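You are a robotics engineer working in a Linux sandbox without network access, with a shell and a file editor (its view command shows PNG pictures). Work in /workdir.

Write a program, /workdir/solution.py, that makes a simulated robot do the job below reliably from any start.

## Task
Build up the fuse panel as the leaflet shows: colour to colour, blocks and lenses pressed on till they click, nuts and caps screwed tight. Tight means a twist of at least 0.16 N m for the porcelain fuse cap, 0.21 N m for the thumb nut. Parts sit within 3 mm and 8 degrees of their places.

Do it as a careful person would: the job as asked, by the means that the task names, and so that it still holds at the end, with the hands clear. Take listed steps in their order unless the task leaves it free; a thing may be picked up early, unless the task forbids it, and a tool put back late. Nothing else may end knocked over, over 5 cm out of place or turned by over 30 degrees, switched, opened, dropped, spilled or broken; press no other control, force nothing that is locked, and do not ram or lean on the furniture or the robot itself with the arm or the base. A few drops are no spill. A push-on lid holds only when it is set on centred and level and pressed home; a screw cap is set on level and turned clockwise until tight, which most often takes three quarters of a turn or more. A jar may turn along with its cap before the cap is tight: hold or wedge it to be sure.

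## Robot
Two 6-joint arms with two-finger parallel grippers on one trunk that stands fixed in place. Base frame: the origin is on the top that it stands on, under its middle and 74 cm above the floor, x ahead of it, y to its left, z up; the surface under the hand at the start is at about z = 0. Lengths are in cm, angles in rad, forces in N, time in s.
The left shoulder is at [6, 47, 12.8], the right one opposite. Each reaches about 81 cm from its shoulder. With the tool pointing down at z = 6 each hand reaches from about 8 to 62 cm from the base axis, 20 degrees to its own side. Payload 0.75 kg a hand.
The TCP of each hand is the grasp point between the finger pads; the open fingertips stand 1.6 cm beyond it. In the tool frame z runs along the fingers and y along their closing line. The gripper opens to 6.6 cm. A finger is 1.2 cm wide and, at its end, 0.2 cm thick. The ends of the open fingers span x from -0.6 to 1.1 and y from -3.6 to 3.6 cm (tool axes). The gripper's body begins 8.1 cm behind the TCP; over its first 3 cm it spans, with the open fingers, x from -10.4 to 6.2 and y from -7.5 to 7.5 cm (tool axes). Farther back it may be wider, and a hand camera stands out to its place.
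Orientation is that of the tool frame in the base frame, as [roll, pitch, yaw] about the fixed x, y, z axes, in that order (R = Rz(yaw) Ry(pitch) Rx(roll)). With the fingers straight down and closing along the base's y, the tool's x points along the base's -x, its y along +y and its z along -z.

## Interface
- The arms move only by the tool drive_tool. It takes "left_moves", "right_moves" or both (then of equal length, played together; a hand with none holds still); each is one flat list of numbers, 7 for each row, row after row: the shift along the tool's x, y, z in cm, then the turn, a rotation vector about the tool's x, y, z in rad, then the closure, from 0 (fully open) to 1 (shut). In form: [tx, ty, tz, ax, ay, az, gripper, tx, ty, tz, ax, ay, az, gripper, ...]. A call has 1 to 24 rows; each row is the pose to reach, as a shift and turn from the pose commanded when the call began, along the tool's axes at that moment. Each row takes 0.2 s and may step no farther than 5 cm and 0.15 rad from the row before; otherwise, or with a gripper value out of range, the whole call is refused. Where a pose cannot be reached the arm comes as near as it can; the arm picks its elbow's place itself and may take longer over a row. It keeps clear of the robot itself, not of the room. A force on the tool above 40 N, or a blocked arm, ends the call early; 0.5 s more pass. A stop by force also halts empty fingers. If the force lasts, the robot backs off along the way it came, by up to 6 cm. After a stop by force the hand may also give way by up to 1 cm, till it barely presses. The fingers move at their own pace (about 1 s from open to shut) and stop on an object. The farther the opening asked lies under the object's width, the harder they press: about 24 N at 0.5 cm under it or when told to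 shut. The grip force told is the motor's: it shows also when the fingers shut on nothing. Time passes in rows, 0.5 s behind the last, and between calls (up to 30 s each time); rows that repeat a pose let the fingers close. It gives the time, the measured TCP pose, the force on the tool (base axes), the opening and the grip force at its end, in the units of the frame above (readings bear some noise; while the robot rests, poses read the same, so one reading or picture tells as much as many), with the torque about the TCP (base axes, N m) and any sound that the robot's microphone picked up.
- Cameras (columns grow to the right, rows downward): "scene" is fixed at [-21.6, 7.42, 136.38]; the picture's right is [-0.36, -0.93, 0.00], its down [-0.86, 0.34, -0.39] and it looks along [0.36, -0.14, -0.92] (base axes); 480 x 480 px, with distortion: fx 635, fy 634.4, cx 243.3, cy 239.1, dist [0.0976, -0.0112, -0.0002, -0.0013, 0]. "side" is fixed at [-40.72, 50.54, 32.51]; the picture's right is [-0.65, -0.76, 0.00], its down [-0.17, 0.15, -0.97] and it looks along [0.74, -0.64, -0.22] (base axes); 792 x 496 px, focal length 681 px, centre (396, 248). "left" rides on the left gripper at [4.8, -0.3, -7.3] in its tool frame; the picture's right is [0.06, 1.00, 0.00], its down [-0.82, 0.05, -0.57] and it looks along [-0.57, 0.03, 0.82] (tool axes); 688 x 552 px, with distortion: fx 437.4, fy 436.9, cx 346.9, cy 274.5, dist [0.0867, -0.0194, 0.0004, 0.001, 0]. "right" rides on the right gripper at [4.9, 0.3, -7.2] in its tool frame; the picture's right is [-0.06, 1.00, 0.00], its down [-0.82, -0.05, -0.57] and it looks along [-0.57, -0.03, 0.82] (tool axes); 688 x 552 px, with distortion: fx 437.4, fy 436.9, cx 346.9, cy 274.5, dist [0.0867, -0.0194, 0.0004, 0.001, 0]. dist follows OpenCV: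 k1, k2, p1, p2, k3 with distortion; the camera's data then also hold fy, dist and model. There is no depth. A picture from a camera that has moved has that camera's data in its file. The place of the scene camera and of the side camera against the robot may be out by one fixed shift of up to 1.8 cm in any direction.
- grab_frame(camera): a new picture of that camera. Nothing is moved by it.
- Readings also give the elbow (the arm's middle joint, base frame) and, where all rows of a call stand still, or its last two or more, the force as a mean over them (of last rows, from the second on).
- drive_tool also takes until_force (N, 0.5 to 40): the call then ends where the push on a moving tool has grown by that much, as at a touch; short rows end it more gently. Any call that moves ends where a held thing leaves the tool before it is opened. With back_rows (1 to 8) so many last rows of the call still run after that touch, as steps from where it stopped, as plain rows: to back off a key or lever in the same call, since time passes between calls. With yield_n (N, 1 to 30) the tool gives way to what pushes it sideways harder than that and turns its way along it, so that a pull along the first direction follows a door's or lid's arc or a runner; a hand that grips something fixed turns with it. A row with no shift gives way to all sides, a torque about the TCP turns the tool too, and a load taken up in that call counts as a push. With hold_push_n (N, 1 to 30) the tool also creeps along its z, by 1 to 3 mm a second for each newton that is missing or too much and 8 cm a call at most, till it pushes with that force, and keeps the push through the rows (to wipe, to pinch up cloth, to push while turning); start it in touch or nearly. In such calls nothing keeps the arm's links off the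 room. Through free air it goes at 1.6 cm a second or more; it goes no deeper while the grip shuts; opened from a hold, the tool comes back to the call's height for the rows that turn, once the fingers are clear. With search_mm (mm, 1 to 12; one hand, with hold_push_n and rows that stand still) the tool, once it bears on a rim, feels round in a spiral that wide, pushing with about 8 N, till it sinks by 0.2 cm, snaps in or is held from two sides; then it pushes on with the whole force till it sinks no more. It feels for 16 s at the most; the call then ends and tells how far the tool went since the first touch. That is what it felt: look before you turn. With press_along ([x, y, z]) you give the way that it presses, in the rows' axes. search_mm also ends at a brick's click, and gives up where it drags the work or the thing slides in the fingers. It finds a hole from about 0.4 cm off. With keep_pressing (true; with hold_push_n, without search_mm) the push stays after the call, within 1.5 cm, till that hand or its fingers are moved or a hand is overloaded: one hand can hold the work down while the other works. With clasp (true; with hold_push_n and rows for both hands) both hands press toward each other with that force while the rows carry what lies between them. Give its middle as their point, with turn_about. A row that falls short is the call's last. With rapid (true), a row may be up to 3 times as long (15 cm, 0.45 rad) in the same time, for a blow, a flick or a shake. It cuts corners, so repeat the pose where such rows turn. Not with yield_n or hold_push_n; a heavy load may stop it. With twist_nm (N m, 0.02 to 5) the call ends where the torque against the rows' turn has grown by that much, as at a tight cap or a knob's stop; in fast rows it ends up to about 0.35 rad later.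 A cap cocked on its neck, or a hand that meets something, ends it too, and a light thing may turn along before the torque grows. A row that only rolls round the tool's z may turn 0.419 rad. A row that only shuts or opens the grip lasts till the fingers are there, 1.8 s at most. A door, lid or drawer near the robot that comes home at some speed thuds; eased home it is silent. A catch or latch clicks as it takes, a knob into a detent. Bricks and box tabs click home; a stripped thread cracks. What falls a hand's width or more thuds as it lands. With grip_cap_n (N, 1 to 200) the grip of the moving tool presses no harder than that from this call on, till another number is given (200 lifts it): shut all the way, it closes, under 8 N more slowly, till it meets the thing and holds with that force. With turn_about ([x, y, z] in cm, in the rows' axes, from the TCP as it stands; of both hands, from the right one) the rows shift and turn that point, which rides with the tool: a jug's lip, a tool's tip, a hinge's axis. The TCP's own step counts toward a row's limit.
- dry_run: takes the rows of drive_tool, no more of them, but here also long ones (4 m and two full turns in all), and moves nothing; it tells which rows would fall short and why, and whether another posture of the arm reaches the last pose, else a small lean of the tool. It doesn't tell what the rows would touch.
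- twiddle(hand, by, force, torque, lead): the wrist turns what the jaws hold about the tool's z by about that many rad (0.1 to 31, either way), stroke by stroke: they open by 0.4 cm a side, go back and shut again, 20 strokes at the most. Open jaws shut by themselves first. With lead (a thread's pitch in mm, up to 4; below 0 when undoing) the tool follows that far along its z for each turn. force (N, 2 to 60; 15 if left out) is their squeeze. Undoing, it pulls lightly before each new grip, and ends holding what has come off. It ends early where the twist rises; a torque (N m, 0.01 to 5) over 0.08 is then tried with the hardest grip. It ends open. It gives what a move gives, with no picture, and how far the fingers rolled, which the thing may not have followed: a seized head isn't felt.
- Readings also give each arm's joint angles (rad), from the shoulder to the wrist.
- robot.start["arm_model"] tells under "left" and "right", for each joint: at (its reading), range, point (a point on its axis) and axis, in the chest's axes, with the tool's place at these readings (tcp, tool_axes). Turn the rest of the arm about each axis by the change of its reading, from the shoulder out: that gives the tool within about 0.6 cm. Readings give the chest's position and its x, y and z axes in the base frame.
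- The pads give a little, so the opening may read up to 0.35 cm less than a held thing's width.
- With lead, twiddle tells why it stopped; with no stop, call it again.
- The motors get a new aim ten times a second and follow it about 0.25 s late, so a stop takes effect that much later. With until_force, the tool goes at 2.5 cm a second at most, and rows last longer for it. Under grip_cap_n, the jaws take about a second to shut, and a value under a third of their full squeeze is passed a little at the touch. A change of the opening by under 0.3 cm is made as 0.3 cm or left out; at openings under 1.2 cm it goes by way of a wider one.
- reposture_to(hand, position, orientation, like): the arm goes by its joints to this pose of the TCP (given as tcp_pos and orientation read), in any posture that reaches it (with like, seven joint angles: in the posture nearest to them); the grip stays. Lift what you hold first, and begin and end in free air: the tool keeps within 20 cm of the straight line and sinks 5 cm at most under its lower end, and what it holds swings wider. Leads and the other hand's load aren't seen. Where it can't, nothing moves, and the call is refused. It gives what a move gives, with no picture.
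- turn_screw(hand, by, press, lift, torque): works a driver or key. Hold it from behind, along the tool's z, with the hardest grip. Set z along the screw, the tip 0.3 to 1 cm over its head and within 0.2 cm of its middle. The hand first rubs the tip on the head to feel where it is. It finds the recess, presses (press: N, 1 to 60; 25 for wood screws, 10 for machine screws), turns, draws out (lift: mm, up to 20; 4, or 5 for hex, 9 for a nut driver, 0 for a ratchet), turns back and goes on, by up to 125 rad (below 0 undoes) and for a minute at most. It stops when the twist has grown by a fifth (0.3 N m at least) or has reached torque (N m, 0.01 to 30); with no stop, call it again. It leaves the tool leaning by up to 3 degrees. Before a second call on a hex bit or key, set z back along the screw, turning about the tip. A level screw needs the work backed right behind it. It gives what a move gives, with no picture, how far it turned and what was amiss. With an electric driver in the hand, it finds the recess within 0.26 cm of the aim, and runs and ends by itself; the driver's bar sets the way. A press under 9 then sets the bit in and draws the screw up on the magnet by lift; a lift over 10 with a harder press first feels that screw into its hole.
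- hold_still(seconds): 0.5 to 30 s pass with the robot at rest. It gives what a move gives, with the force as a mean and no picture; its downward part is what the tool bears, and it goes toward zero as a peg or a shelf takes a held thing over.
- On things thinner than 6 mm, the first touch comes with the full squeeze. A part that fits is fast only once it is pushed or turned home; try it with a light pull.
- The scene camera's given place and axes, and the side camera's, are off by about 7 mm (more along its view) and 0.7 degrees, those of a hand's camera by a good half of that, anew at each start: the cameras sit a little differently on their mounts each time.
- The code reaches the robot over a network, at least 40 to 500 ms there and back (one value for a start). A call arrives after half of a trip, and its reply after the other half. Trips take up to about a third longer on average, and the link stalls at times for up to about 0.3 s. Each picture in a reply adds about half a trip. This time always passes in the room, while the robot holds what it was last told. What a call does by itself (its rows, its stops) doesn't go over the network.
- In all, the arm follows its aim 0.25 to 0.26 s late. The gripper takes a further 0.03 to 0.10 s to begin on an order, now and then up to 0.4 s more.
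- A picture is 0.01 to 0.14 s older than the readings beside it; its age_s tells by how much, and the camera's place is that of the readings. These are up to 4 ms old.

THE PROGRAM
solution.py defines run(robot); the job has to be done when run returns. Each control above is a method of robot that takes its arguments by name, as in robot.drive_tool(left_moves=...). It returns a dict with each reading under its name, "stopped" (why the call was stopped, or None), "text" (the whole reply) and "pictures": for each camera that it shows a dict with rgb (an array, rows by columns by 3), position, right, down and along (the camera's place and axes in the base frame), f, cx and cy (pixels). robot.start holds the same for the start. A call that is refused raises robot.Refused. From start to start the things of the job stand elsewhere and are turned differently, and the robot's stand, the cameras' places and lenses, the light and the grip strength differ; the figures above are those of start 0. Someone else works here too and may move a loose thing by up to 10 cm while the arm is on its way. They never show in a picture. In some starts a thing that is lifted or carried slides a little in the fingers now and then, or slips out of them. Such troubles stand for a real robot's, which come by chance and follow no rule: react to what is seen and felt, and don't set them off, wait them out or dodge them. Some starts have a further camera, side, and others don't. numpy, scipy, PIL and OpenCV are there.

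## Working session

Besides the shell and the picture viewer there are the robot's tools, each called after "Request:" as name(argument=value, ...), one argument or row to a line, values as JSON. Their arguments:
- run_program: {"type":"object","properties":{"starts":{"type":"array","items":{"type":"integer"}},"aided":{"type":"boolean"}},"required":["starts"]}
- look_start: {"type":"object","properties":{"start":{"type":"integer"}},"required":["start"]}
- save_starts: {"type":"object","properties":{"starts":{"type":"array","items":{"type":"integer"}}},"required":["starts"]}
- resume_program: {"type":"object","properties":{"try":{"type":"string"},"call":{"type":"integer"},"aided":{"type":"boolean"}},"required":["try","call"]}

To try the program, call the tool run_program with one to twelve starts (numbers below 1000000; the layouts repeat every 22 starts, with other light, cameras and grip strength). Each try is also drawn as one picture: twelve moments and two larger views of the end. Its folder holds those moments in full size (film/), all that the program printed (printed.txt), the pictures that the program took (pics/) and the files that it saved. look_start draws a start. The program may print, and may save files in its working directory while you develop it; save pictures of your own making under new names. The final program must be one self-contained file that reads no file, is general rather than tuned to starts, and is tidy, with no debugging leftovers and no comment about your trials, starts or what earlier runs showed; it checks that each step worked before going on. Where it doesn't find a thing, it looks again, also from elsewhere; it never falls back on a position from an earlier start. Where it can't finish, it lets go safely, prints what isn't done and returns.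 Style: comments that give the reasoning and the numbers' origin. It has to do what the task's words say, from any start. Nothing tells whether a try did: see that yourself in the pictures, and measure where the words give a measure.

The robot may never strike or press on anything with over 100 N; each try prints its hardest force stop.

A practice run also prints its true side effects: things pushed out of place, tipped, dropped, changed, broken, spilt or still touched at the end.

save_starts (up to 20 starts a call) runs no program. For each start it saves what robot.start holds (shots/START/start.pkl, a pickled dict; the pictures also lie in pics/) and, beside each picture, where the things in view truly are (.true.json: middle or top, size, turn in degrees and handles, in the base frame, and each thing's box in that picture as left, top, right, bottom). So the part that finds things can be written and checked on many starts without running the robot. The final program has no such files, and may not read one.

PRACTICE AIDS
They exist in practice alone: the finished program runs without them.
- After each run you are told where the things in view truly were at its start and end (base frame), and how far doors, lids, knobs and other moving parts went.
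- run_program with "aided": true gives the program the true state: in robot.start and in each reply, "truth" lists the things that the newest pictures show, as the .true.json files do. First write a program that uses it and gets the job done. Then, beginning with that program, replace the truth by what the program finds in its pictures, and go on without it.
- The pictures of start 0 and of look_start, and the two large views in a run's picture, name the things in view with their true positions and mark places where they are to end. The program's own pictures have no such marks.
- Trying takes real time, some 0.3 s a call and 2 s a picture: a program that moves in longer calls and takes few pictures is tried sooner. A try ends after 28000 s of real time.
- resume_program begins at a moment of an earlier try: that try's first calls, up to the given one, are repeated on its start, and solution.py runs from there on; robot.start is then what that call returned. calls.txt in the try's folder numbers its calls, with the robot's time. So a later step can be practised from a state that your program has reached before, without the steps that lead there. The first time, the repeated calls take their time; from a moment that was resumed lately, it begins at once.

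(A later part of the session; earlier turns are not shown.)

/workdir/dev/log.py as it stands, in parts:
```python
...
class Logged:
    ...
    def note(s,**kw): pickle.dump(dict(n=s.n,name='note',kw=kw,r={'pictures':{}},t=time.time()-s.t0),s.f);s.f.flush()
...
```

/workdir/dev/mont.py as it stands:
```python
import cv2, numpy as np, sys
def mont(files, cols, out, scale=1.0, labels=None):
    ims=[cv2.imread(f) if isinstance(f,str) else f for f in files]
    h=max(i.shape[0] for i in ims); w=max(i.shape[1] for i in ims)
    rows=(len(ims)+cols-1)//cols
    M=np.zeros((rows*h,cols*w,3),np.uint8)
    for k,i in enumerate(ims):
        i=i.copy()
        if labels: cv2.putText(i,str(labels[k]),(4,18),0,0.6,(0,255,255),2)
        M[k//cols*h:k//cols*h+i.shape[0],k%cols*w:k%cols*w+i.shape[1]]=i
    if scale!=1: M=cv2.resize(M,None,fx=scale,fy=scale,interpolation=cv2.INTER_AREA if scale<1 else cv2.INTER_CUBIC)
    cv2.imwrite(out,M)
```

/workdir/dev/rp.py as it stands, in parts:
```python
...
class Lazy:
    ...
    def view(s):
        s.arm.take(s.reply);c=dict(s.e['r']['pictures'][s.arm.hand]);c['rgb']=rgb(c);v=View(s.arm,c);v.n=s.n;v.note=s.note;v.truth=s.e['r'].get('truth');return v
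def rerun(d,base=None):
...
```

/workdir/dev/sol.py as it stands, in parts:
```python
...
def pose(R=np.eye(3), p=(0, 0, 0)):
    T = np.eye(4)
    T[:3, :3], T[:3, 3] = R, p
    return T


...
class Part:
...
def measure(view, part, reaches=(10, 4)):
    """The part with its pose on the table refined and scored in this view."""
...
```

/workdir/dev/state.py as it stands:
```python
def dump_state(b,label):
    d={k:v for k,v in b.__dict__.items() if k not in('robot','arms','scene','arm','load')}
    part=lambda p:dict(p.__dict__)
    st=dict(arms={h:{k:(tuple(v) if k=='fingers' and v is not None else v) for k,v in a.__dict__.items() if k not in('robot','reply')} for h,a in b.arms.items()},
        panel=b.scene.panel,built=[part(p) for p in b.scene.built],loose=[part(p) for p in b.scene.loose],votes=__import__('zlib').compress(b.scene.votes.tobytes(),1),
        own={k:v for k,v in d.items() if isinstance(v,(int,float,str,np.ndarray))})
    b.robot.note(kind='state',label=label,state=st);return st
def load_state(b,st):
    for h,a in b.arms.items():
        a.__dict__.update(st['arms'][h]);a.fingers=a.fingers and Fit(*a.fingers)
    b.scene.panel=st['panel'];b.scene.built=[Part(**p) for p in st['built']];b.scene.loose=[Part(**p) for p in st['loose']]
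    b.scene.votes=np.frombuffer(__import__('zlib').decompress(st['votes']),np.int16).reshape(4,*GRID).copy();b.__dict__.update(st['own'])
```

```bash
cd /workdir/dev; cat > k2.py <<'EOF'
from rp import *
for d,n in (('011_start9',620),('011_start6',901)):
    L,b,V,S=rerun(d)
    for lz in V:
        if lz.note.get('kind')=='inspect' and lz.note['part']['kind']=='cap':
            v=lz.view();p=Part(**lz.note['part']);r=measure(v,p,(24,10,4))
            print(d,lz.n,'was %.2f now %.2f'%(p.score,r.score),'up %.1f'%r.pose[2,2],r.waist-p.waist)
EOF
python3 k2.py; ls ../runs | tail -20; cat i5.py
```

```text
011_start9 620 was 0.80 now 0.78 up 0.0 [-0.02 -0.21 -0.01]
011_start9 624 was 0.88 now 0.80 up 0.0 [-0.08 -0.05  0.  ]
011_start9 628 was 0.86 now 0.80 up 0.0 [-0.11 -0.01  0.02]
011_start9 632 was 0.93 now 0.80 up 0.0 [-0.11 -0.09  0.01]
011_start9 636 was 0.87 now 0.80 up 0.0 [-0.08 -0.05  0.02]
011_start9 640 was 0.88 now 0.81 up 0.0 [-0.09 -0.08 -0.01]
011_start9 644 was 0.88 now 0.79 up 0.0 [-0.06 -0.2  -0.  ]
011_start9 648 was 0.93 now 0.76 up 0.0 [-0.2  -0.08 -0.04]
011_start9 652 was 0.88 now 0.81 up 0.0 [-0.07 -0.17 -0.  ]
011_start9 656 was 0.89 now 0.78 up 0.0 [ 0.   -0.21  0.03]
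011_start9 662 was 0.88 now 0.75 up 0.0 [-0.07 -0.1  -0.02]
011_start9 666 was 0.88 now 0.81 up 0.0 [-0.1  -0.13  0.02]
011_start9 670 was 0.88 now 0.80 up 0.0 [-0.08 -0.03  0.05]
011_start9 674 was 0.93 now 0.78 up 0.0 [-0.11 -0.07  0.01]
011_start9 678 was 0.88 now 0.81 up 0.0 [-0.11 -0.06  0.03]
011_start9 682 was 0.88 now 0.81 up 0.0 [-0.12 -0.1   0.02]
011_start9 686 was 0.84 now 0.79 up 0.0 [-0.09 -0.04  0.02]
011_start9 690 was 0.93 now 0.79 up 0.0 [-0.09 -0.05  0.01]
011_start9 694 was 0.89 now 0.81 up 0.0 [-0.07 -0.07  0.02]
011_start9 698 was 0.93 now 0.79 up 0.0 [-0.13 -0.06 -0.01]
011_start9 704 was 0.85 now 0.76 up 0.0 [-0.08 -0.08  0.01]
011_start9 708 was 0.88 now 0.81 up 0.0 [-0.09 -0.07  0.02]
011_start9 712 was 0.88 now 0.81 up 0.0 [-0.08 -0.07  0.01]
011_start9 716 was 0.93 now 0.80 up 0.0 [-0.08 -0.09 -0.01]
011_start9 720 was 0.89 now 0.79 up 0.0 [-0.08 -0.08 -0.  ]
011_start9 724 was 0.85 now 0.81 up 0.0 [-0.05 -0.04  0.03]
011_start9 728 was 0.93 now 0.76 up 0.0 [-0.1  -0.06  0.02]
011_start9 732 was 0.89 now 0.79 up 0.0 [-0.09 -0.03 -0.01]
011_start9 736 was 0.93 now 0.79 up 0.0 [-0.1  -0.08  0.  ]
011_start9 740 was 0.85 now 0.81 up 0.0 [-0.06 -0.04  0.01]
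011_start9 746 was 0.93 now 0.77 up 0.0 [-0.1  -0.07 -0.01]
011_start9 750 was 0.89 now 0.80 up 0.0 [-0.08 -0.11  0.01]
011_start9 754 was 0.85 now 0.81 up 0.0 [-0.05 -0.05  0.02]
011_start9 758 was 0.89 now 0.79 up 0.0 [-0.1 -0.1  0. ]
011_start9 762 was 0.91 now 0.79 up 0.0 [-0.16 -0.23  0.  ]
011_start9 766 was 0.88 now 0.81 up 0.0 [-0.08 -0.08  0.01]
011_start9 770 was 0.91 now 0.81 up 0.0 [-0.06 -0.06  0.  ]
011_start9 774 was 0.93 now 0.78 up 0.0 [-0.11 -0.09 -0.  ]
011_start9 778 was 0.89 now 0.80 up 0.0 [-0.04 -0.03  0.01]
011_start9 782 was 0.93 now 0.77 up 0.0 [-0.1  -0.1  -0.01]
011_start6 700 was 0.88 now 0.98 up 0.0 [0.24 0.01 0.08]
011_start6 712 was 0.88 now 0.98 up 0.0 [ 0.31 -0.11  0.02]
011_start6 714 was 0.97 now 0.98 up 0.0 [0.07 0.07 0.01]
011_start6 722 was 0.99 now 0.99 up 0.0 [ 0.67 -0.39  0.02]
011_start6 737 was 0.99 now 0.92 up 1.0 [-0.06 -0.03  0.01]
011_start6 740 was 0.92 now 0.87 up 1.0 [-0.17 -0.15 -0.03]
011_start6 805 was 0.86 now 0.34 up 0.0 [-0.48 -1.   -0.01]
011_start6 807 was 0.97 now 0.94 up 0.0 [-0.03 -0.02 -0.  ]
011_start6 822 was 0.97 now 0.94 up 1.0 [ 0.01 -0.03  0.05]
011_start6 825 was 0.95 now 0.87 up 1.0 [-0.16 -0.1  -0.07]
011_start6 885 was 0.91 now 0.99 up 0.0 [0.06 0.05 0.06]
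011_start6 899 was 0.91 now 0.98 up 0.0 [ 0.27  0.15 -0.03]
011_start6 901 was 0.98 now 0.84 up -0.0 [-0.13  0.07  0.08]
011_start6 905 was 0.94 now 0.83 up 0.0 [-0.14  0.04  0.  ]
011_start6 909 was 0.94 now 0.83 up 0.0 [-0.1   0.11 -0.  ]
011_start6 913 was 0.91 now 0.84 up -0.0 [-0.06  0.04  0.02]
011_start6 917 was 0.93 now 0.84 up 0.0 [-0.13  0.07  0.02]
011_start6 921 was 0.95 now 0.84 up 0.0 [-0.2   0.04  0.05]
011_start6 925 was 0.95 now 0.83 up -0.0 [-0.15 -0.01  0.04]
011_start6 929 was 0.92 now 0.84 up 0.0 [-0.05  0.06  0.02]
011_start6 933 was 0.96 now 0.83 up -0.0 [-0.16  0.01  0.05]
011_start6 941 was 0.96 now 0.83 up -0.0 [-0.15  0.05  0.03]
011_start6 945 was 0.95 now 0.84 up 0.0 [-0.14  0.05  0.03]
011_start6 949 was 0.93 now 0.84 up 0.0 [-0.1   0.06  0.03]
011_start6 953 was 0.94 now 0.83 up 0.0 [-0.11  0.08  0.03]
011_start6 957 was 0.92 now 0.84 up 0.0 [-0.15  0.08  0.03]
011_start6 961 was 0.94 now 0.81 up 0.0 [-0.1   0.1   0.02]
011_start6 965 was 0.95 now 0.84 up 0.0 [-0.12  0.03  0.02]
011_start6 969 was 0.94 now 0.84 up 0.0 [-0.13  0.07  0.02]
011_start6 973 was 0.92 now 0.84 up 0.0 [-0.08  0.07  0.03]
011_start6 977 was 0.94 now 0.84 up 0.0 [-0.12  0.07  0.03]
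011_start6 985 was 0.91 now 0.84 up 0.0 [-0.06  0.05  0.03]
011_start6 989 was 0.94 now 0.84 up 0.0 [-0.16  0.09  0.02]
011_start6 993 was 0.94 now 0.83 up 0.0 [-0.15  0.03  0.04]
011_start6 997 was 0.93 now 0.84 up -0.0 [-0.14  0.06  0.01]
011_start6 1001 was 0.92 now 0.84 up 0.0 [-0.09  0.01  0.04]
011_start6 1005 was 0.96 now 0.84 up -0.0 [-0.14  0.1  -0.  ]
011_start6 1009 was 0.94 now 0.83 up 0.0 [-0.14  0.04  0.02]
011_start6 1013 was 0.91 now 0.83 up 0.0 [-0.06  0.02  0.02]
011_start6 1021 was 0.91 now 0.84 up 0.0 [-0.19  0.1   0.02]
011_start6 1025 was 0.92 now 0.84 up 0.0 [-0.09  0.05  0.02]
011_start6 1033 was 0.96 now 0.83 up 0.0 [-0.16  0.04  0.03]
011_start6 1037 was 0.94 now 0.83 up 0.0 [-0.14  0.07  0.03]
011_start6 1041 was 0.96 now 0.84 up 0.0 [-0.14  0.02  0.03]
011_start6 1045 was 0.93 now 0.82 up 0.0 [-0.1   0.07  0.03]
011_start6 1049 was 0.95 now 0.83 up 0.0 [-0.16  0.03  0.05]
011_start6 1053 was 0.93 now 0.83 up 0.0 [-0.09  0.08  0.04]
011_start6 1057 was 0.91 now 0.83 up 0.0 [-0.07  0.04  0.03]
011_start6 1061 was 0.96 now 0.83 up 0.0 [-0.13  0.11  0.01]
011_start6 1065 was 0.91 now 0.83 up 0.0 [-0.08  0.    0.04]
011_start6 1069 was 0.96 now 0.84 up 0.0 [-0.17  0.01  0.04]
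005_start9
006_start0
006_start12
006_start3
006_start6
007_start0
007_start3
007_start6
008_start0
008_start1
008_start12
008_start3
008_start6
009_start3
010_start3
011_start0
011_start1
011_start12
011_start6
011_start9
from rp import *
from mont import mont
import sys
kind=sys.argv[1];ims=[];lab=[]
for d in sys.argv[2:]:
    for lz,note,b in noted(d,'refit'):
        if note['held']['kind']==kind:
            v=lz.view();h=Part(**note['held']);r=in_hand(v,h,note['behind'])
            ims.append(held_overlay(v,r,2.4,240));lab.append('%s %d %.2f'%(d[9:],lz.n,r.score))
            print(d,lz.n,h.pose[:3,3].round(2),r.pose[:3,3].round(2),'%.2f w %.2f'%(r.score,v.width))
mont(ims[:30],6,'/workdir/v/m1.png',1,lab)
```

Request:
run_program(
  starts=[0,1,2,3,4,5,6,7,8,9,10,11],
  aided=true,
)

```text
start 0: the program ran to its end; ended at 2720 s after 1348 calls; force stops 0; side effects: none; picture: runs/012_start0/film.png
truly, at the start (base frame, cm): fuse panel middle [28.4, -14.6, 3.0], turned -94.0 degrees; cover plate middle [44.7, -15.5, 0.9], turned -89.0 degrees; green gauge ring middle [12.7, 20.1, 0.9], turned 85.0 degrees; green fuse cartridge middle [50.2, 10.4, 2.4], turned 116.0 degrees; red gauge ring middle [32.1, 8.2, 0.9], turned 140.0 degrees; red fuse cartridge middle [25.9, 13.7, 2.4], turned 26.0 degrees; blue gauge ring middle [16.9, -9.1, 0.9], turned -59.0 degrees; blue fuse cartridge middle [33.5, 14.5, 2.4], turned -45.0 degrees; blue terminal block middle [35.5, -41.7, 0.8], turned -34.0 degrees; green terminal block middle [15.8, -26.2, 0.8], turned -56.0 degrees; thumb nut middle [41.6, -51.7, 0.8], turned 23.0 degrees; thumb nut middle [16.9, -34.9, 0.8], turned -18.0 degrees; lamp lens middle [16.2, -15.9, 1.1], turned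 -72.0 degrees; lamp lens middle [34.5, -34.4, 1.1], turned 15.0 degrees; lamp lens middle [56.2, -42.9, 1.1], turned -95.0 degrees; porcelain fuse cap middle [30.8, 20.7, 2.1], turned -132.0 degrees
truly, at the end (base frame, cm): fuse panel middle [28.3, -14.5, 3.0], turned -94.0 degrees; cover plate middle [28.3, -14.6, 4.9], turned -93.0 degrees; green gauge ring middle [31.6, -8.3, 4.0], turned 67.0 degrees; green fuse cartridge middle [31.7, -8.2, 5.9], turned 99.0 degrees; red gauge ring middle [31.2, -14.8, 4.0], turned 119.0 degrees; red fuse cartridge middle [31.2, -14.7, 5.9], turned 6.0 degrees; blue gauge ring middle [30.8, -21.2, 4.0], turned -77.0 degrees; blue fuse cartridge middle [30.9, -21.2, 5.9], turned -65.0 degrees; blue terminal block middle [31.5, -3.9, 2.6], turned 87.0 degrees; green terminal block middle [30.2, -25.5, 2.6], turned -93.0 degrees; thumb nut middle [23.4, -25.0, 5.2], turned -161.0 degrees; thumb nut middle [24.8, -3.5, 5.2], turned 129.0 degrees; lamp lens middle [24.1, -14.3, 5.5], turned -60.0 degrees; lamp lens middle [24.5, -7.8, 5.5], turned -31.0 degrees; lamp lens middle [23.6, -20.7, 5.5], turned 34.0 degrees; porcelain fuse cap middle [31.7, -8.2, 6.1], turned 151.0 degrees
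trouble: a move of the right arm was refused: 31 is not a number from
trouble: a part slipped out of the right hand
trouble: a part slipped out of the left hand
clock 2720.0 calls 1347

start 1: the program ran to its end; ended at 2692 s after 1153 calls; force stops 0; side effects: none; picture: runs/012_start1/film.png
truly, at the start (base frame, cm): fuse panel middle [14.9, -18.2, 3.0], turned 168.0 degrees; cover plate middle [42.7, -14.5, 0.9], turned -97.0 degrees; green gauge ring middle [11.4, -1.8, 0.9], turned 113.0 degrees; green fuse cartridge middle [6.9, 6.1, 2.4], turned 37.0 degrees; red gauge ring middle [22.2, 10.5, 0.9], turned -142.0 degrees; red fuse cartridge middle [14.4, 25.4, 2.4], turned 61.0 degrees; blue gauge ring middle [37.1, 13.2, 0.9], turned -171.0 degrees; blue fuse cartridge middle [37.4, 4.8, 2.4], turned 146.0 degrees; blue terminal block middle [52.1, -42.2, 0.8], turned 157.0 degrees; green terminal block middle [43.0, -34.2, 0.8], turned -142.0 degrees; thumb nut middle [30.9, -3.1, 0.8], turned 170.0 degrees; thumb nut middle [26.7, -44.7, 0.8], turned 105.0 degrees; lamp lens middle [31.5, -53.9, 1.1], turned -55.0 degrees; lamp lens middle [49.7, -32.9, 1.1], turned 27.0 degrees; lamp lens middle [29.5, -38.7, 1.1], turned 117.0 degrees; porcelain fuse cap middle [30.0, 19.2, 2.1], turned -175.0 degrees
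truly, at the end (base frame, cm): fuse panel middle [14.8, -18.2, 3.0], turned 168.0 degrees; cover plate middle [14.7, -18.2, 4.9], turned 169.0 degrees; green gauge ring middle [20.5, -22.5, 4.0], turned 166.0 degrees; green fuse cartridge middle [20.6, -22.4, 5.9], turned 122.0 degrees; red gauge ring middle [14.1, -21.2, 4.0], turned -103.0 degrees; red fuse cartridge middle [14.2, -21.1, 6.0], turned 38.0 degrees; blue gauge ring middle [7.8, -19.9, 4.0], turned 52.0 degrees; blue fuse cartridge middle [7.9, -19.8, 5.9], turned -77.0 degrees; blue terminal block middle [24.9, -22.9, 2.6], turned 168.0 degrees; green terminal block middle [3.7, -18.5, 2.6], turned -12.0 degrees; thumb nut middle [5.1, -11.9, 5.2], turned 109.0 degrees; thumb nut middle [26.2, -16.3, 5.2], turned -86.0 degrees; lamp lens middle [9.3, -12.8, 5.5], turned -144.0 degrees; lamp lens middle [15.7, -14.1, 5.5], turned 135.0 degrees; lamp lens middle [22.0, -15.4, 5.5], turned -114.0 degrees; porcelain fuse cap middle [20.6, -22.4, 6.0], turned 150.0 degrees
clock 2692.0 calls 1153

start 2: the program ran to its end; ended at 2115 s after 1037 calls; force stops 0; side effects: none; picture: runs/012_start2/film.png
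truly, at the start (base frame, cm): fuse panel middle [23.0, -22.9, 3.0], turned -88.0 degrees; cover plate middle [45.1, -13.9, 0.9], turned -89.0 degrees; green gauge ring middle [17.5, -6.0, 0.9], turned -113.0 degrees; green fuse cartridge middle [15.6, 3.5, 2.4], turned -38.0 degrees; red gauge ring middle [36.2, 5.0, 0.9], turned -102.0 degrees; red fuse cartridge middle [41.4, 23.7, 2.4], turned -127.0 degrees; blue gauge ring middle [50.1, 8.0, 0.9], turned 158.0 degrees; blue fuse cartridge middle [32.4, -1.3, 2.4], turned -75.0 degrees; blue terminal block middle [30.5, -41.3, 0.8], turned 4.0 degrees; green terminal block middle [39.3, -35.6, 0.8], turned -19.0 degrees; thumb nut middle [10.8, -31.3, 0.8], turned -69.0 degrees; thumb nut middle [44.3, -45.2, 0.8], turned 137.0 degrees; lamp lens middle [22.6, -43.0, 1.1], turned -53.0 degrees; lamp lens middle [38.7, -41.1, 1.1], turned -169.0 degrees; lamp lens middle [45.3, -35.3, 1.1], turned 67.0 degrees; porcelain fuse cap middle [27.1, 21.0, 2.1], turned -90.0 degrees
truly, at the end (base frame, cm): fuse panel middle [22.8, -23.1, 3.0], turned -89.0 degrees; cover plate middle [22.8, -23.2, 4.9], turned -88.0 degrees; green gauge ring middle [25.7, -16.5, 4.0], turned -140.0 degrees; green fuse cartridge middle [25.7, -16.4, 5.9], turned -49.0 degrees; red gauge ring middle [25.8, -23.1, 4.0], turned -96.0 degrees; red fuse cartridge middle [25.8, -23.0, 5.9], turned -142.0 degrees; blue gauge ring middle [25.9, -29.6, 4.0], turned 147.0 degrees; blue fuse cartridge middle [26.0, -29.6, 5.9], turned -73.0 degrees; blue terminal block middle [25.2, -12.3, 2.6], turned 91.0 degrees; green terminal block middle [25.6, -33.9, 2.6], turned 91.0 degrees; thumb nut middle [18.8, -34.0, 5.2], turned -35.0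 degrees; thumb nut middle [18.4, -12.4, 5.2], turned -22.0 degrees; lamp lens middle [18.8, -29.7, 5.5], turned -8.0 degrees; lamp lens middle [18.6, -23.2, 5.5], turned -127.0 degrees; lamp lens middle [18.5, -16.7, 5.5], turned 55.0 degrees; porcelain fuse cap middle [25.8, -23.0, 6.0], turned -127.0 degrees
trouble: something is in the way of the left hand
clock 2114.6 calls 1037

start 3: the program ran to its end; ended at 2337 s after 1133 calls; force stops 0; side effects: none; picture: runs/012_start3/film.png
truly, at the start (base frame, cm): fuse panel middle [16.0, -12.3, 3.0], turned -91.0 degrees; cover plate middle [36.4, -9.9, 0.9], turned 88.0 degrees; green gauge ring middle [20.5, 11.7, 0.9], turned -138.0 degrees; green fuse cartridge middle [27.3, 26.9, 2.4], turned -142.0 degrees; red gauge ring middle [40.1, 30.3, 0.9], turned 71.0 degrees; red fuse cartridge middle [36.5, 18.9, 2.4], turned 115.0 degrees; blue gauge ring middle [50.2, 15.9, 0.9], turned 104.0 degrees; blue fuse cartridge middle [12.8, 14.1, 2.4], turned -172.0 degrees; blue terminal block middle [24.5, -45.0, 0.8], turned -88.0 degrees; green terminal block middle [31.4, -34.3, 0.8], turned 30.0 degrees; thumb nut middle [37.5, -42.7, 0.8], turned -37.0 degrees; thumb nut middle [22.5, -38.1, 0.8], turned -89.0 degrees; lamp lens middle [26.1, -32.6, 1.1], turned 111.0 degrees; lamp lens middle [47.5, -32.1, 1.1], turned -162.0 degrees; lamp lens middle [47.0, -38.9, 1.1], turned 157.0 degrees; porcelain fuse cap middle [29.0, 8.6, 2.1], turned -85.0 degrees
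truly, at the end (base frame, cm): fuse panel middle [16.0, -12.4, 3.0], turned -92.0 degrees; cover plate middle [16.0, -12.5, 4.9], turned -92.0 degrees; green gauge ring middle [19.1, -6.0, 4.0], turned -134.0 degrees; green fuse cartridge middle [19.1, -5.9, 5.9], turned -165.0 degrees; red gauge ring middle [18.9, -12.5, 4.0], turned 131.0 degrees; red fuse cartridge middle [19.0, -12.5, 5.9], turned 101.0 degrees; blue gauge ring middle [18.7, -19.0, 4.0], turned -166.0 degrees; blue fuse cartridge middle [18.7, -18.9, 6.0], turned 179.0 degrees; blue terminal block middle [18.9, -1.7, 2.6], turned -92.0 degrees; green terminal block middle [18.2, -23.3, 2.6], turned 88.0 degrees; thumb nut middle [11.4, -23.1, 5.2], turned 19.0 degrees; thumb nut middle [12.1, -1.5, 5.2], turned 113.0 degrees; lamp lens middle [11.8, -12.3, 5.5], turned 145.0 degrees; lamp lens middle [11.6, -18.8, 5.5], turned 17.0 degrees; lamp lens middle [11.9, -5.8, 5.5], turned 134.0 degrees; porcelain fuse cap middle [19.1, -6.0, 6.1], turned 53.0 degrees
clock 2337.2 calls 1133

start 4: the program ran to its end; ended at 3941 s after 1979 calls; force stops 0; side effects: none; picture: runs/012_start4/film.png
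truly, at the start (base frame, cm): fuse panel middle [15.3, -22.6, 3.0], turned 177.0 degrees; cover plate middle [44.5, -20.0, 0.9], turned -90.0 degrees; green gauge ring middle [29.4, 0.6, 0.9], turned -25.0 degrees; green fuse cartridge middle [26.0, -5.8, 2.4], turned -162.0 degrees; red gauge ring middle [52.0, 13.2, 0.9], turned -108.0 degrees; red fuse cartridge middle [48.2, 6.9, 2.4], turned -91.0 degrees; blue gauge ring middle [31.0, -11.3, 0.9], turned 172.0 degrees; blue fuse cartridge middle [20.2, -0.9, 2.4], turned 19.0 degrees; blue terminal block middle [39.7, -44.1, 0.8], turned -102.0 degrees; green terminal block middle [33.3, -31.8, 0.8], turned -117.0 degrees; thumb nut middle [41.7, -49.0, 0.8], turned 93.0 degrees; thumb nut middle [22.8, -36.5, 0.8], turned -57.0 degrees; lamp lens middle [50.7, -38.1, 1.1], turned 178.0 degrees; lamp lens middle [10.2, -35.3, 1.1], turned -57.0 degrees; lamp lens middle [30.0, -50.8, 1.1], turned -41.0 degrees; porcelain fuse cap middle [36.0, 15.2, 2.1], turned 61.0 degrees
truly, at the end (base frame, cm): fuse panel middle [15.3, -22.7, 3.0], turned 177.0 degrees; cover plate middle [15.2, -22.6, 4.9], turned 176.0 degrees; green gauge ring middle [21.6, -26.1, 4.0], turned 20.0 degrees; green fuse cartridge middle [21.6, -26.1, 5.9], turned -129.0 degrees; red gauge ring middle [15.1, -25.7, 4.0], turned 45.0 degrees; red fuse cartridge middle [15.1, -25.7, 5.9], turned 161.0 degrees; blue gauge ring middle [8.6, -25.4, 4.0], turned -178.0 degrees; blue fuse cartridge middle [8.7, -25.3, 5.9], turned 15.0 degrees; blue terminal block middle [25.9, -25.9, 2.6], turned 177.0 degrees; green terminal block middle [4.3, -24.6, 2.6], turned -3.0 degrees; thumb nut middle [4.7, -17.9, 5.2], turned -41.0 degrees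; thumb nut middle [26.3, -19.1, 5.2], turned 76.0 degrees; lamp lens middle [15.5, -18.5, 5.5], turned 87.0 degrees; lamp lens middle [10.2, -35.3, 1.1], turned -57.0 degrees; lamp lens middle [22.0, -18.8, 5.5], turned 133.0 degrees; porcelain fuse cap middle [36.0, 15.2, 2.1], turned 61.0 degrees
trouble: no orange lens is to be had
trouble: no orange lens is to be had
trouble: no orange lens is to be had
trouble: no orange lens is to be had
trouble: no orange lens is to be had
trouble: no orange lens is to be had
trouble: no orange lens is to be had
FAILED Job(kind='lens', colour='orange', place=(6.5, -4.2)) no orange lens is to be had
clock 3926.8 calls 1979

start 5: the program ran to its end; ended at 2381 s after 1122 calls; force stops 0; side effects: none; picture: runs/012_start5/film.png
truly, at the start (base frame, cm): fuse panel middle [27.5, -15.0, 3.0], turned -90.0 degrees; cover plate middle [44.3, -19.9, 0.9], turned -88.0 degrees; green gauge ring middle [14.6, -11.3, 0.9], turned 23.0 degrees; green fuse cartridge middle [49.0, 2.1, 2.4], turned 143.0 degrees; red gauge ring middle [24.9, 17.5, 0.9], turned 81.0 degrees; red fuse cartridge middle [8.5, 22.6, 2.4], turned -24.0 degrees; blue gauge ring middle [19.7, 5.0, 0.9], turned 132.0 degrees; blue fuse cartridge middle [46.9, 23.9, 2.4], turned 174.0 degrees; blue terminal block middle [44.6, -41.7, 0.8], turned 165.0 degrees; green terminal block middle [45.0, -50.5, 0.8], turned -89.0 degrees; thumb nut middle [31.3, -39.1, 0.8], turned 78.0 degrees; thumb nut middle [37.3, -38.0, 0.8], turned -151.0 degrees; lamp lens middle [18.0, -30.5, 1.1], turned -92.0 degrees; lamp lens middle [29.1, -33.1, 1.1], turned 21.0 degrees; lamp lens middle [50.2, -46.8, 1.1], turned 171.0 degrees; porcelain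 fuse cap middle [34.1, 8.6, 2.1], turned 68.0 degrees
truly, at the end (base frame, cm): fuse panel middle [27.5, -14.8, 3.0], turned -90.0 degrees; cover plate middle [27.5, -14.7, 4.9], turned -89.0 degrees; green gauge ring middle [30.4, -8.3, 4.0], turned 2.0 degrees; green fuse cartridge middle [30.5, -8.2, 5.9], turned -53.0 degrees; red gauge ring middle [30.6, -14.7, 4.0], turned 57.0 degrees; red fuse cartridge middle [30.6, -14.8, 5.9], turned -52.0 degrees; blue gauge ring middle [30.5, -21.3, 4.0], turned 120.0 degrees; blue fuse cartridge middle [30.5, -21.3, 5.9], turned -151.0 degrees; blue terminal block middle [30.0, -4.0, 2.6], turned 91.0 degrees; green terminal block middle [30.2, -25.6, 2.6], turned 91.0 degrees; thumb nut middle [23.4, -25.6, 5.2], turned 142.0 degrees; thumb nut middle [23.2, -4.0, 5.2], turned 45.0 degrees; lamp lens middle [23.4, -21.3, 5.5], turned -99.0 degrees; lamp lens middle [23.3, -14.8, 5.5], turned 46.0 degrees; lamp lens middle [23.2, -8.3, 5.5], turned 159.0 degrees; porcelain fuse cap middle [30.5, -14.8, 6.0], turned 102.0 degrees
trouble: a move of the right arm was refused: 31 is not a number from
clock 2380.9 calls 1121

start 6: the program ran to its end; ended at 2705 s after 1176 calls; force stops 0; side effects: none; picture: runs/012_start6/film.png
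truly, at the start (base frame, cm): fuse panel middle [23.4, -10.8, 3.0], turned -91.0 degrees; cover plate middle [39.5, -10.0, 0.9], turned -90.0 degrees; green gauge ring middle [27.6, 21.7, 0.9], turned 156.0 degrees; green fuse cartridge middle [31.5, 6.9, 2.4], turned 167.0 degrees; red gauge ring middle [11.7, 4.5, 0.9], turned -15.0 degrees; red fuse cartridge middle [10.1, -4.8, 2.4], turned -109.0 degrees; blue gauge ring middle [14.5, 20.6, 0.9], turned -63.0 degrees; blue fuse cartridge middle [47.1, 15.8, 2.4], turned -33.0 degrees; blue terminal block middle [39.2, -29.0, 0.8], turned 24.0 degrees; green terminal block middle [31.8, -41.8, 0.8], turned -13.0 degrees; thumb nut middle [39.6, -40.0, 0.8], turned 9.0 degrees; thumb nut middle [19.1, -29.2, 0.8], turned 145.0 degrees; lamp lens middle [39.2, -45.0, 1.1], turned -165.0 degrees; lamp lens middle [12.2, -31.3, 1.1], turned 141.0 degrees; lamp lens middle [2.6, -12.3, 1.1], turned 73.0 degrees; porcelain fuse cap middle [26.0, 14.4, 2.1], turned 112.0 degrees
truly, at the end (base frame, cm): fuse panel middle [23.4, -10.7, 3.0], turned -91.0 degrees; cover plate middle [23.4, -10.6, 4.9], turned -91.0 degrees; green gauge ring middle [26.5, -4.4, 4.0], turned 180.0 degrees; green fuse cartridge middle [26.5, -4.3, 5.9], turned 137.0 degrees; red gauge ring middle [26.3, -10.8, 4.0], turned -13.0 degrees; red fuse cartridge middle [26.4, -10.8, 5.9], turned -57.0 degrees; blue gauge ring middle [26.3, -17.2, 4.0], turned -103.0 degrees; blue fuse cartridge middle [26.3, -17.2, 5.9], turned -125.0 degrees; blue terminal block middle [26.2, 0.0, 2.6], turned -91.0 degrees; green terminal block middle [25.7, -21.6, 2.6], turned -91.0 degrees; thumb nut middle [18.9, -21.4, 5.2], turned 100.0 degrees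; thumb nut middle [19.4, 0.2, 5.2], turned -91.0 degrees; lamp lens middle [19.3, -4.1, 5.5], turned -167.0 degrees; lamp lens middle [19.2, -10.6, 5.5], turned 138.0 degrees; lamp lens middle [19.0, -17.1, 5.5], turned 168.0 degrees; porcelain fuse cap middle [26.5, -4.3, 6.1], turned 152.0 degrees
trouble: a part slipped out of the right hand
clock 2705.2 calls 1176

start 7: the program ran to its end; ended at 2344 s after 1126 calls; force stops 0; side effects: none; picture: runs/012_start7/film.png
truly, at the start (base frame, cm): fuse panel middle [23.5, -10.6, 3.0], turned -88.0 degrees; cover plate middle [39.5, -10.0, 0.9], turned -90.0 degrees; green gauge ring middle [50.1, 22.7, 0.9], turned 64.0 degrees; green fuse cartridge middle [17.3, 19.5, 2.4], turned 25.0 degrees; red gauge ring middle [43.5, 22.7, 0.9], turned 70.0 degrees; red fuse cartridge middle [30.7, 28.8, 2.4], turned -144.0 degrees; blue gauge ring middle [11.9, 6.9, 0.9], turned 19.0 degrees; blue fuse cartridge middle [24.4, 11.3, 2.4], turned -76.0 degrees; blue terminal block middle [6.3, -20.7, 0.8], turned -146.0 degrees; green terminal block middle [40.0, -35.8, 0.8], turned -154.0 degrees; thumb nut middle [42.4, -28.4, 0.8], turned 29.0 degrees; thumb nut middle [21.5, -35.5, 0.8], turned 75.0 degrees; lamp lens middle [4.3, -31.2, 1.1], turned 6.0 degrees; lamp lens middle [51.1, -40.5, 1.1], turned 12.0 degrees; lamp lens middle [34.9, -35.9, 1.1], turned -45.0 degrees; porcelain fuse cap middle [24.5, 21.0, 2.1], turned -42.0 degrees
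truly, at the end (base frame, cm): fuse panel middle [23.4, -10.6, 3.0], turned -88.0 degrees; cover plate middle [23.3, -10.7, 4.9], turned -88.0 degrees; green gauge ring middle [26.1, -4.0, 4.0], turned 96.0 degrees; green fuse cartridge middle [26.1, -3.9, 6.0], turned 4.0 degrees; red gauge ring middle [26.4, -10.6, 4.0], turned 94.0 degrees; red fuse cartridge middle [26.4, -10.6, 5.9], turned -82.0 degrees; blue gauge ring middle [26.6, -17.0, 4.0], turned -10.0 degrees; blue fuse cartridge middle [26.7, -16.9, 5.9], turned -105.0 degrees; blue terminal block middle [25.6, 0.3, 2.6], turned -88.0 degrees; green terminal block middle [26.4, -21.3, 2.6], turned 92.0 degrees; thumb nut middle [19.6, -21.6, 5.2], turned -40.0 degrees; thumb nut middle [18.8, 0.0, 5.2], turned -94.0 degrees; lamp lens middle [19.5, -17.3, 5.5], turned -16.0 degrees; lamp lens middle [19.0, -4.3, 5.5], turned -24.0 degrees; lamp lens middle [19.2, -10.8, 5.5], turned 3.0 degrees; porcelain fuse cap middle [26.2, -4.0, 6.1], turned 174.0 degrees
clock 2344.4 calls 1126

start 8: the program ran to its end; ended at 3457 s after 2026 calls; force stops 0; side effects: none; picture: runs/012_start8/film.png
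truly, at the start (base frame, cm): fuse panel middle [27.4, -15.9, 3.0], turned -90.0 degrees; cover plate middle [45.1, -17.7, 0.9], turned -94.0 degrees; green gauge ring middle [36.6, 26.2, 0.9], turned 35.0 degrees; green fuse cartridge middle [20.6, 13.9, 2.4], turned -15.0 degrees; red gauge ring middle [50.5, 4.3, 0.9], turned 107.0 degrees; red fuse cartridge middle [9.5, 1.0, 2.4], turned -104.0 degrees; blue gauge ring middle [14.1, -2.5, 0.9], turned 125.0 degrees; blue fuse cartridge middle [50.2, 20.9, 2.4], turned -84.0 degrees; blue terminal block middle [50.3, -35.6, 0.8], turned 86.0 degrees; green terminal block middle [30.0, -37.9, 0.8], turned 127.0 degrees; thumb nut middle [47.6, -46.2, 0.8], turned -178.0 degrees; thumb nut middle [33.0, -51.3, 0.8], turned 32.0 degrees; lamp lens middle [31.9, -43.9, 1.1], turned 25.0 degrees; lamp lens middle [10.4, -23.9, 1.1], turned -71.0 degrees; lamp lens middle [19.5, -34.9, 1.1], turned 38.0 degrees; porcelain fuse cap middle [13.6, -13.1, 2.1], turned 59.0 degrees
truly, at the end (base frame, cm): fuse panel middle [27.1, -16.3, 3.0], turned -89.0 degrees; cover plate middle [27.1, -16.4, 4.9], turned -90.0 degrees; green gauge ring middle [30.0, -9.8, 4.0], turned 131.0 degrees; green fuse cartridge middle [30.0, -9.7, 5.9], turned -47.0 degrees; red gauge ring middle [30.1, -16.3, 4.0], turned 150.0 degrees; red fuse cartridge middle [30.1, -16.3, 5.9], turned -92.0 degrees; blue gauge ring middle [30.1, -22.7, 4.0], turned 93.0 degrees; blue fuse cartridge middle [30.2, -22.7, 5.9], turned -107.0 degrees; blue terminal block middle [29.6, -5.5, 2.6], turned 91.0 degrees; green terminal block middle [29.8, -27.1, 2.6], turned -89.0 degrees; thumb nut middle [22.8, -5.5, 5.2], turned 27.0 degrees; thumb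 nut middle [23.0, -27.1, 5.2], turned -156.0 degrees; lamp lens middle [22.9, -16.3, 5.5], turned 81.0 degrees; lamp lens middle [22.8, -9.8, 5.5], turned -146.0 degrees; lamp lens middle [23.0, -22.8, 5.5], turned 50.0 degrees; porcelain fuse cap middle [30.2, -22.8, 6.0], turned 177.0 degrees
trouble: the green ring does not go into its place
trouble: a move of the right arm was refused: 31 is not a number from
trouble: the red ring is not in its place
trouble: a move of the right arm was refused: 31 is not a number from
trouble: the blue ring is not in its place
trouble: a move of the right arm was refused: 31 is not a number from
trouble: the brass nut is not home in its place
clock 3456.8 calls 2023

start 9: the program ran to its end; ended at 4773 s after 2031 calls; force stops 0; side effects: none; picture: runs/012_start9/film.png
truly, at the start (base frame, cm): fuse panel middle [19.7, -24.3, 3.0], turned 171.0 degrees; cover plate middle [44.5, -25.2, 0.9], turned -90.0 degrees; green gauge ring middle [54.8, 2.3, 0.9], turned 172.0 degrees; green fuse cartridge middle [9.4, -11.5, 2.4], turned -176.0 degrees; red gauge ring middle [36.8, -0.3, 0.9], turned -44.0 degrees; red fuse cartridge middle [19.7, 6.9, 2.4], turned 85.0 degrees; blue gauge ring middle [36.2, -6.5, 0.9], turned 116.0 degrees; blue fuse cartridge middle [25.5, 2.2, 2.4], turned 38.0 degrees; blue terminal block middle [45.4, -54.8, 0.8], turned -88.0 degrees; green terminal block middle [20.7, -38.8, 0.8], turned 164.0 degrees; thumb nut middle [40.0, -44.1, 0.8], turned 125.0 degrees; thumb nut middle [31.6, -49.3, 0.8], turned 101.0 degrees; lamp lens middle [47.0, -44.1, 1.1], turned 12.0 degrees; lamp lens middle [18.1, -53.7, 1.1], turned 10.0 degrees; lamp lens middle [23.7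, -48.3, 1.1], turned 71.0 degrees; porcelain fuse cap middle [12.6, -1.6, 2.1], turned 128.0 degrees
truly, at the end (base frame, cm): fuse panel middle [19.5, -24.4, 3.0], turned 171.0 degrees; cover plate middle [19.4, -24.4, 4.9], turned 171.0 degrees; green gauge ring middle [25.4, -28.5, 4.0], turned 92.0 degrees; green fuse cartridge middle [25.5, -28.4, 5.9], turned -169.0 degrees; red gauge ring middle [19.0, -27.4, 4.0], turned -166.0 degrees; red fuse cartridge middle [19.1, -27.4, 5.9], turned 72.0 degrees; blue gauge ring middle [12.6, -26.4, 4.0], turned 169.0 degrees; blue fuse cartridge middle [12.6, -26.3, 5.9], turned 24.0 degrees; blue terminal block middle [29.8, -28.7, 2.6], turned 171.0 degrees; green terminal block middle [8.5, -25.2, 2.6], turned 171.0 degrees; thumb nut middle [30.9, -22.0, 5.2], turned -91.0 degrees; thumb nut middle [9.6, -18.5, 5.2], turned -24.0 degrees; lamp lens middle [20.2, -20.3, 5.5], turned 99.0 degrees; lamp lens middle [13.8, -19.2, 5.5], turned 52.0 degrees; lamp lens middle [26.6, -21.3, 5.5], turned -144.0 degrees; porcelain fuse cap middle [12.6, -1.6, 2.1], turned 128.0 degrees
trouble: no white cap is to be had
trouble: no white cap is to be had
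trouble: no white cap is to be had
trouble: no white cap is to be had
trouble: no white cap is to be had
trouble: no white cap is to be had
trouble: no white cap is to be had
FAILED Job(kind='cap', colour='white', place=(6.5, 3.0)) no white cap is to be had
clock 4757.3 calls 2031

start 10: the program ran to its end; ended at 2227 s after 1054 calls; force stops 0; side effects: none; picture: runs/012_start10/film.png
truly, at the start (base frame, cm): fuse panel middle [27.7, -16.6, 3.0], turned -88.0 degrees; cover plate middle [44.5, -15.8, 0.9], turned -89.0 degrees; green gauge ring middle [51.4, 2.6, 0.9], turned -158.0 degrees; green fuse cartridge middle [33.1, 10.7, 2.4], turned 51.0 degrees; red gauge ring middle [10.2, -4.0, 0.9], turned -153.0 degrees; red fuse cartridge middle [53.8, 19.4, 2.4], turned 164.0 degrees; blue gauge ring middle [35.0, 1.7, 0.9], turned 65.0 degrees; blue fuse cartridge middle [35.1, 26.7, 2.4], turned -143.0 degrees; blue terminal block middle [35.1, -38.7, 0.8], turned 155.0 degrees; green terminal block middle [15.8, -15.6, 0.8], turned -129.0 degrees; thumb nut middle [23.6, -36.2, 0.8], turned 1.0 degrees; thumb nut middle [27.9, -51.0, 0.8], turned -123.0 degrees; lamp lens middle [50.4, -34.7, 1.1], turned -97.0 degrees; lamp lens middle [7.0, -33.9, 1.1], turned -159.0 degrees; lamp lens middle [37.8, -52.6, 1.1], turned -27.0 degrees; porcelain fuse cap middle [26.4, 7.3, 2.1], turned 138.0 degrees
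truly, at the end (base frame, cm): fuse panel middle [27.7, -16.5, 3.0], turned -88.0 degrees; cover plate middle [27.7, -16.4, 4.9], turned -88.0 degrees; green gauge ring middle [30.5, -10.0, 4.0], turned -107.0 degrees; green fuse cartridge middle [30.5, -9.9, 5.9], turned 26.0 degrees; red gauge ring middle [30.7, -16.5, 4.0], turned -120.0 degrees; red fuse cartridge middle [30.7, -16.4, 5.9], turned -161.0 degrees; blue gauge ring middle [30.8, -23.0, 4.0], turned -69.0 degrees; blue fuse cartridge middle [30.9, -22.9, 5.9], turned -159.0 degrees; blue terminal block middle [30.0, -5.7, 2.6], turned -88.0 degrees; green terminal block middle [30.6, -27.2, 2.6], turned -88.0 degrees; thumb nut middle [23.2, -5.9, 5.2], turned 163.0 degrees; thumb nut middle [23.8, -27.4, 5.2], turned 39.0 degrees; lamp lens middle [23.5, -16.7, 5.5], turned 157.0 degrees; lamp lens middle [23.7, -23.1, 5.5], turned 160.0 degrees; lamp lens middle [23.3, -10.2, 5.5], turned 64.0 degrees; porcelain fuse cap middle [30.7, -16.4, 6.0], turned 136.0 degrees
clock 2226.8 calls 1054

start 11: the program ran to its end; ended at 2313 s after 1133 calls; force stops 0; side effects: none; picture: runs/012_start11/film.png
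truly, at the start (base frame, cm): fuse panel middle [27.3, -14.7, 3.0], turned -89.0 degrees; cover plate middle [43.6, -13.0, 0.9], turned -92.0 degrees; green gauge ring middle [34.0, 10.1, 0.9], turned -27.0 degrees; green fuse cartridge middle [28.5, 15.2, 2.4], turned -169.0 degrees; red gauge ring middle [59.3, 11.4, 0.9], turned -137.0 degrees; red fuse cartridge middle [31.5, 20.8, 2.4], turned 78.0 degrees; blue gauge ring middle [51.1, 14.3, 0.9], turned -59.0 degrees; blue fuse cartridge middle [43.1, 23.7, 1.0], turned 5.0 degrees; blue terminal block middle [47.8, -45.9, 0.8], turned -114.0 degrees; green terminal block middle [41.3, -45.7, 0.8], turned 177.0 degrees; thumb nut middle [28.6, -33.8, 0.8], turned -100.0 degrees; thumb nut middle [36.4, -36.8, 0.8], turned -168.0 degrees; lamp lens middle [11.5, -13.9, 1.1], turned -149.0 degrees; lamp lens middle [41.2, -36.6, 1.1], turned -40.0 degrees; lamp lens middle [30.4, -40.1, 1.1], turned -140.0 degrees; porcelain fuse cap middle [4.7, 14.5, 2.1], turned 5.0 degrees
truly, at the end (base frame, cm): fuse panel middle [27.3, -14.6, 3.0], turned -89.0 degrees; cover plate middle [27.4, -14.6, 4.9], turned -89.0 degrees; green gauge ring middle [30.2, -8.1, 4.0], turned -47.0 degrees; green fuse cartridge middle [30.2, -8.0, 5.9], turned -178.0 degrees; red gauge ring middle [30.3, -14.6, 4.0], turned -71.0 degrees; red fuse cartridge middle [30.3, -14.5, 5.9], turned 55.0 degrees; blue gauge ring middle [30.4, -21.1, 4.0], turned -67.0 degrees; blue fuse cartridge middle [30.4, -21.0, 5.9], turned 128.0 degrees; blue terminal block middle [29.8, -3.8, 2.6], turned 91.0 degrees; green terminal block middle [30.1, -25.4, 2.6], turned 91.0 degrees; thumb nut middle [23.0, -3.9, 5.2], turned 74.0 degrees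; thumb nut middle [23.3, -25.5, 5.2], turned -94.0 degrees; lamp lens middle [23.2, -21.2, 5.5], turned -160.0 degrees; lamp lens middle [23.1, -14.7, 5.5], turned 5.0 degrees; lamp lens middle [23.0, -8.2, 5.5], turned -154.0 degrees; porcelain fuse cap middle [30.2, -8.1, 6.0], turned -173.0 degrees
clock 2312.9 calls 1133
```

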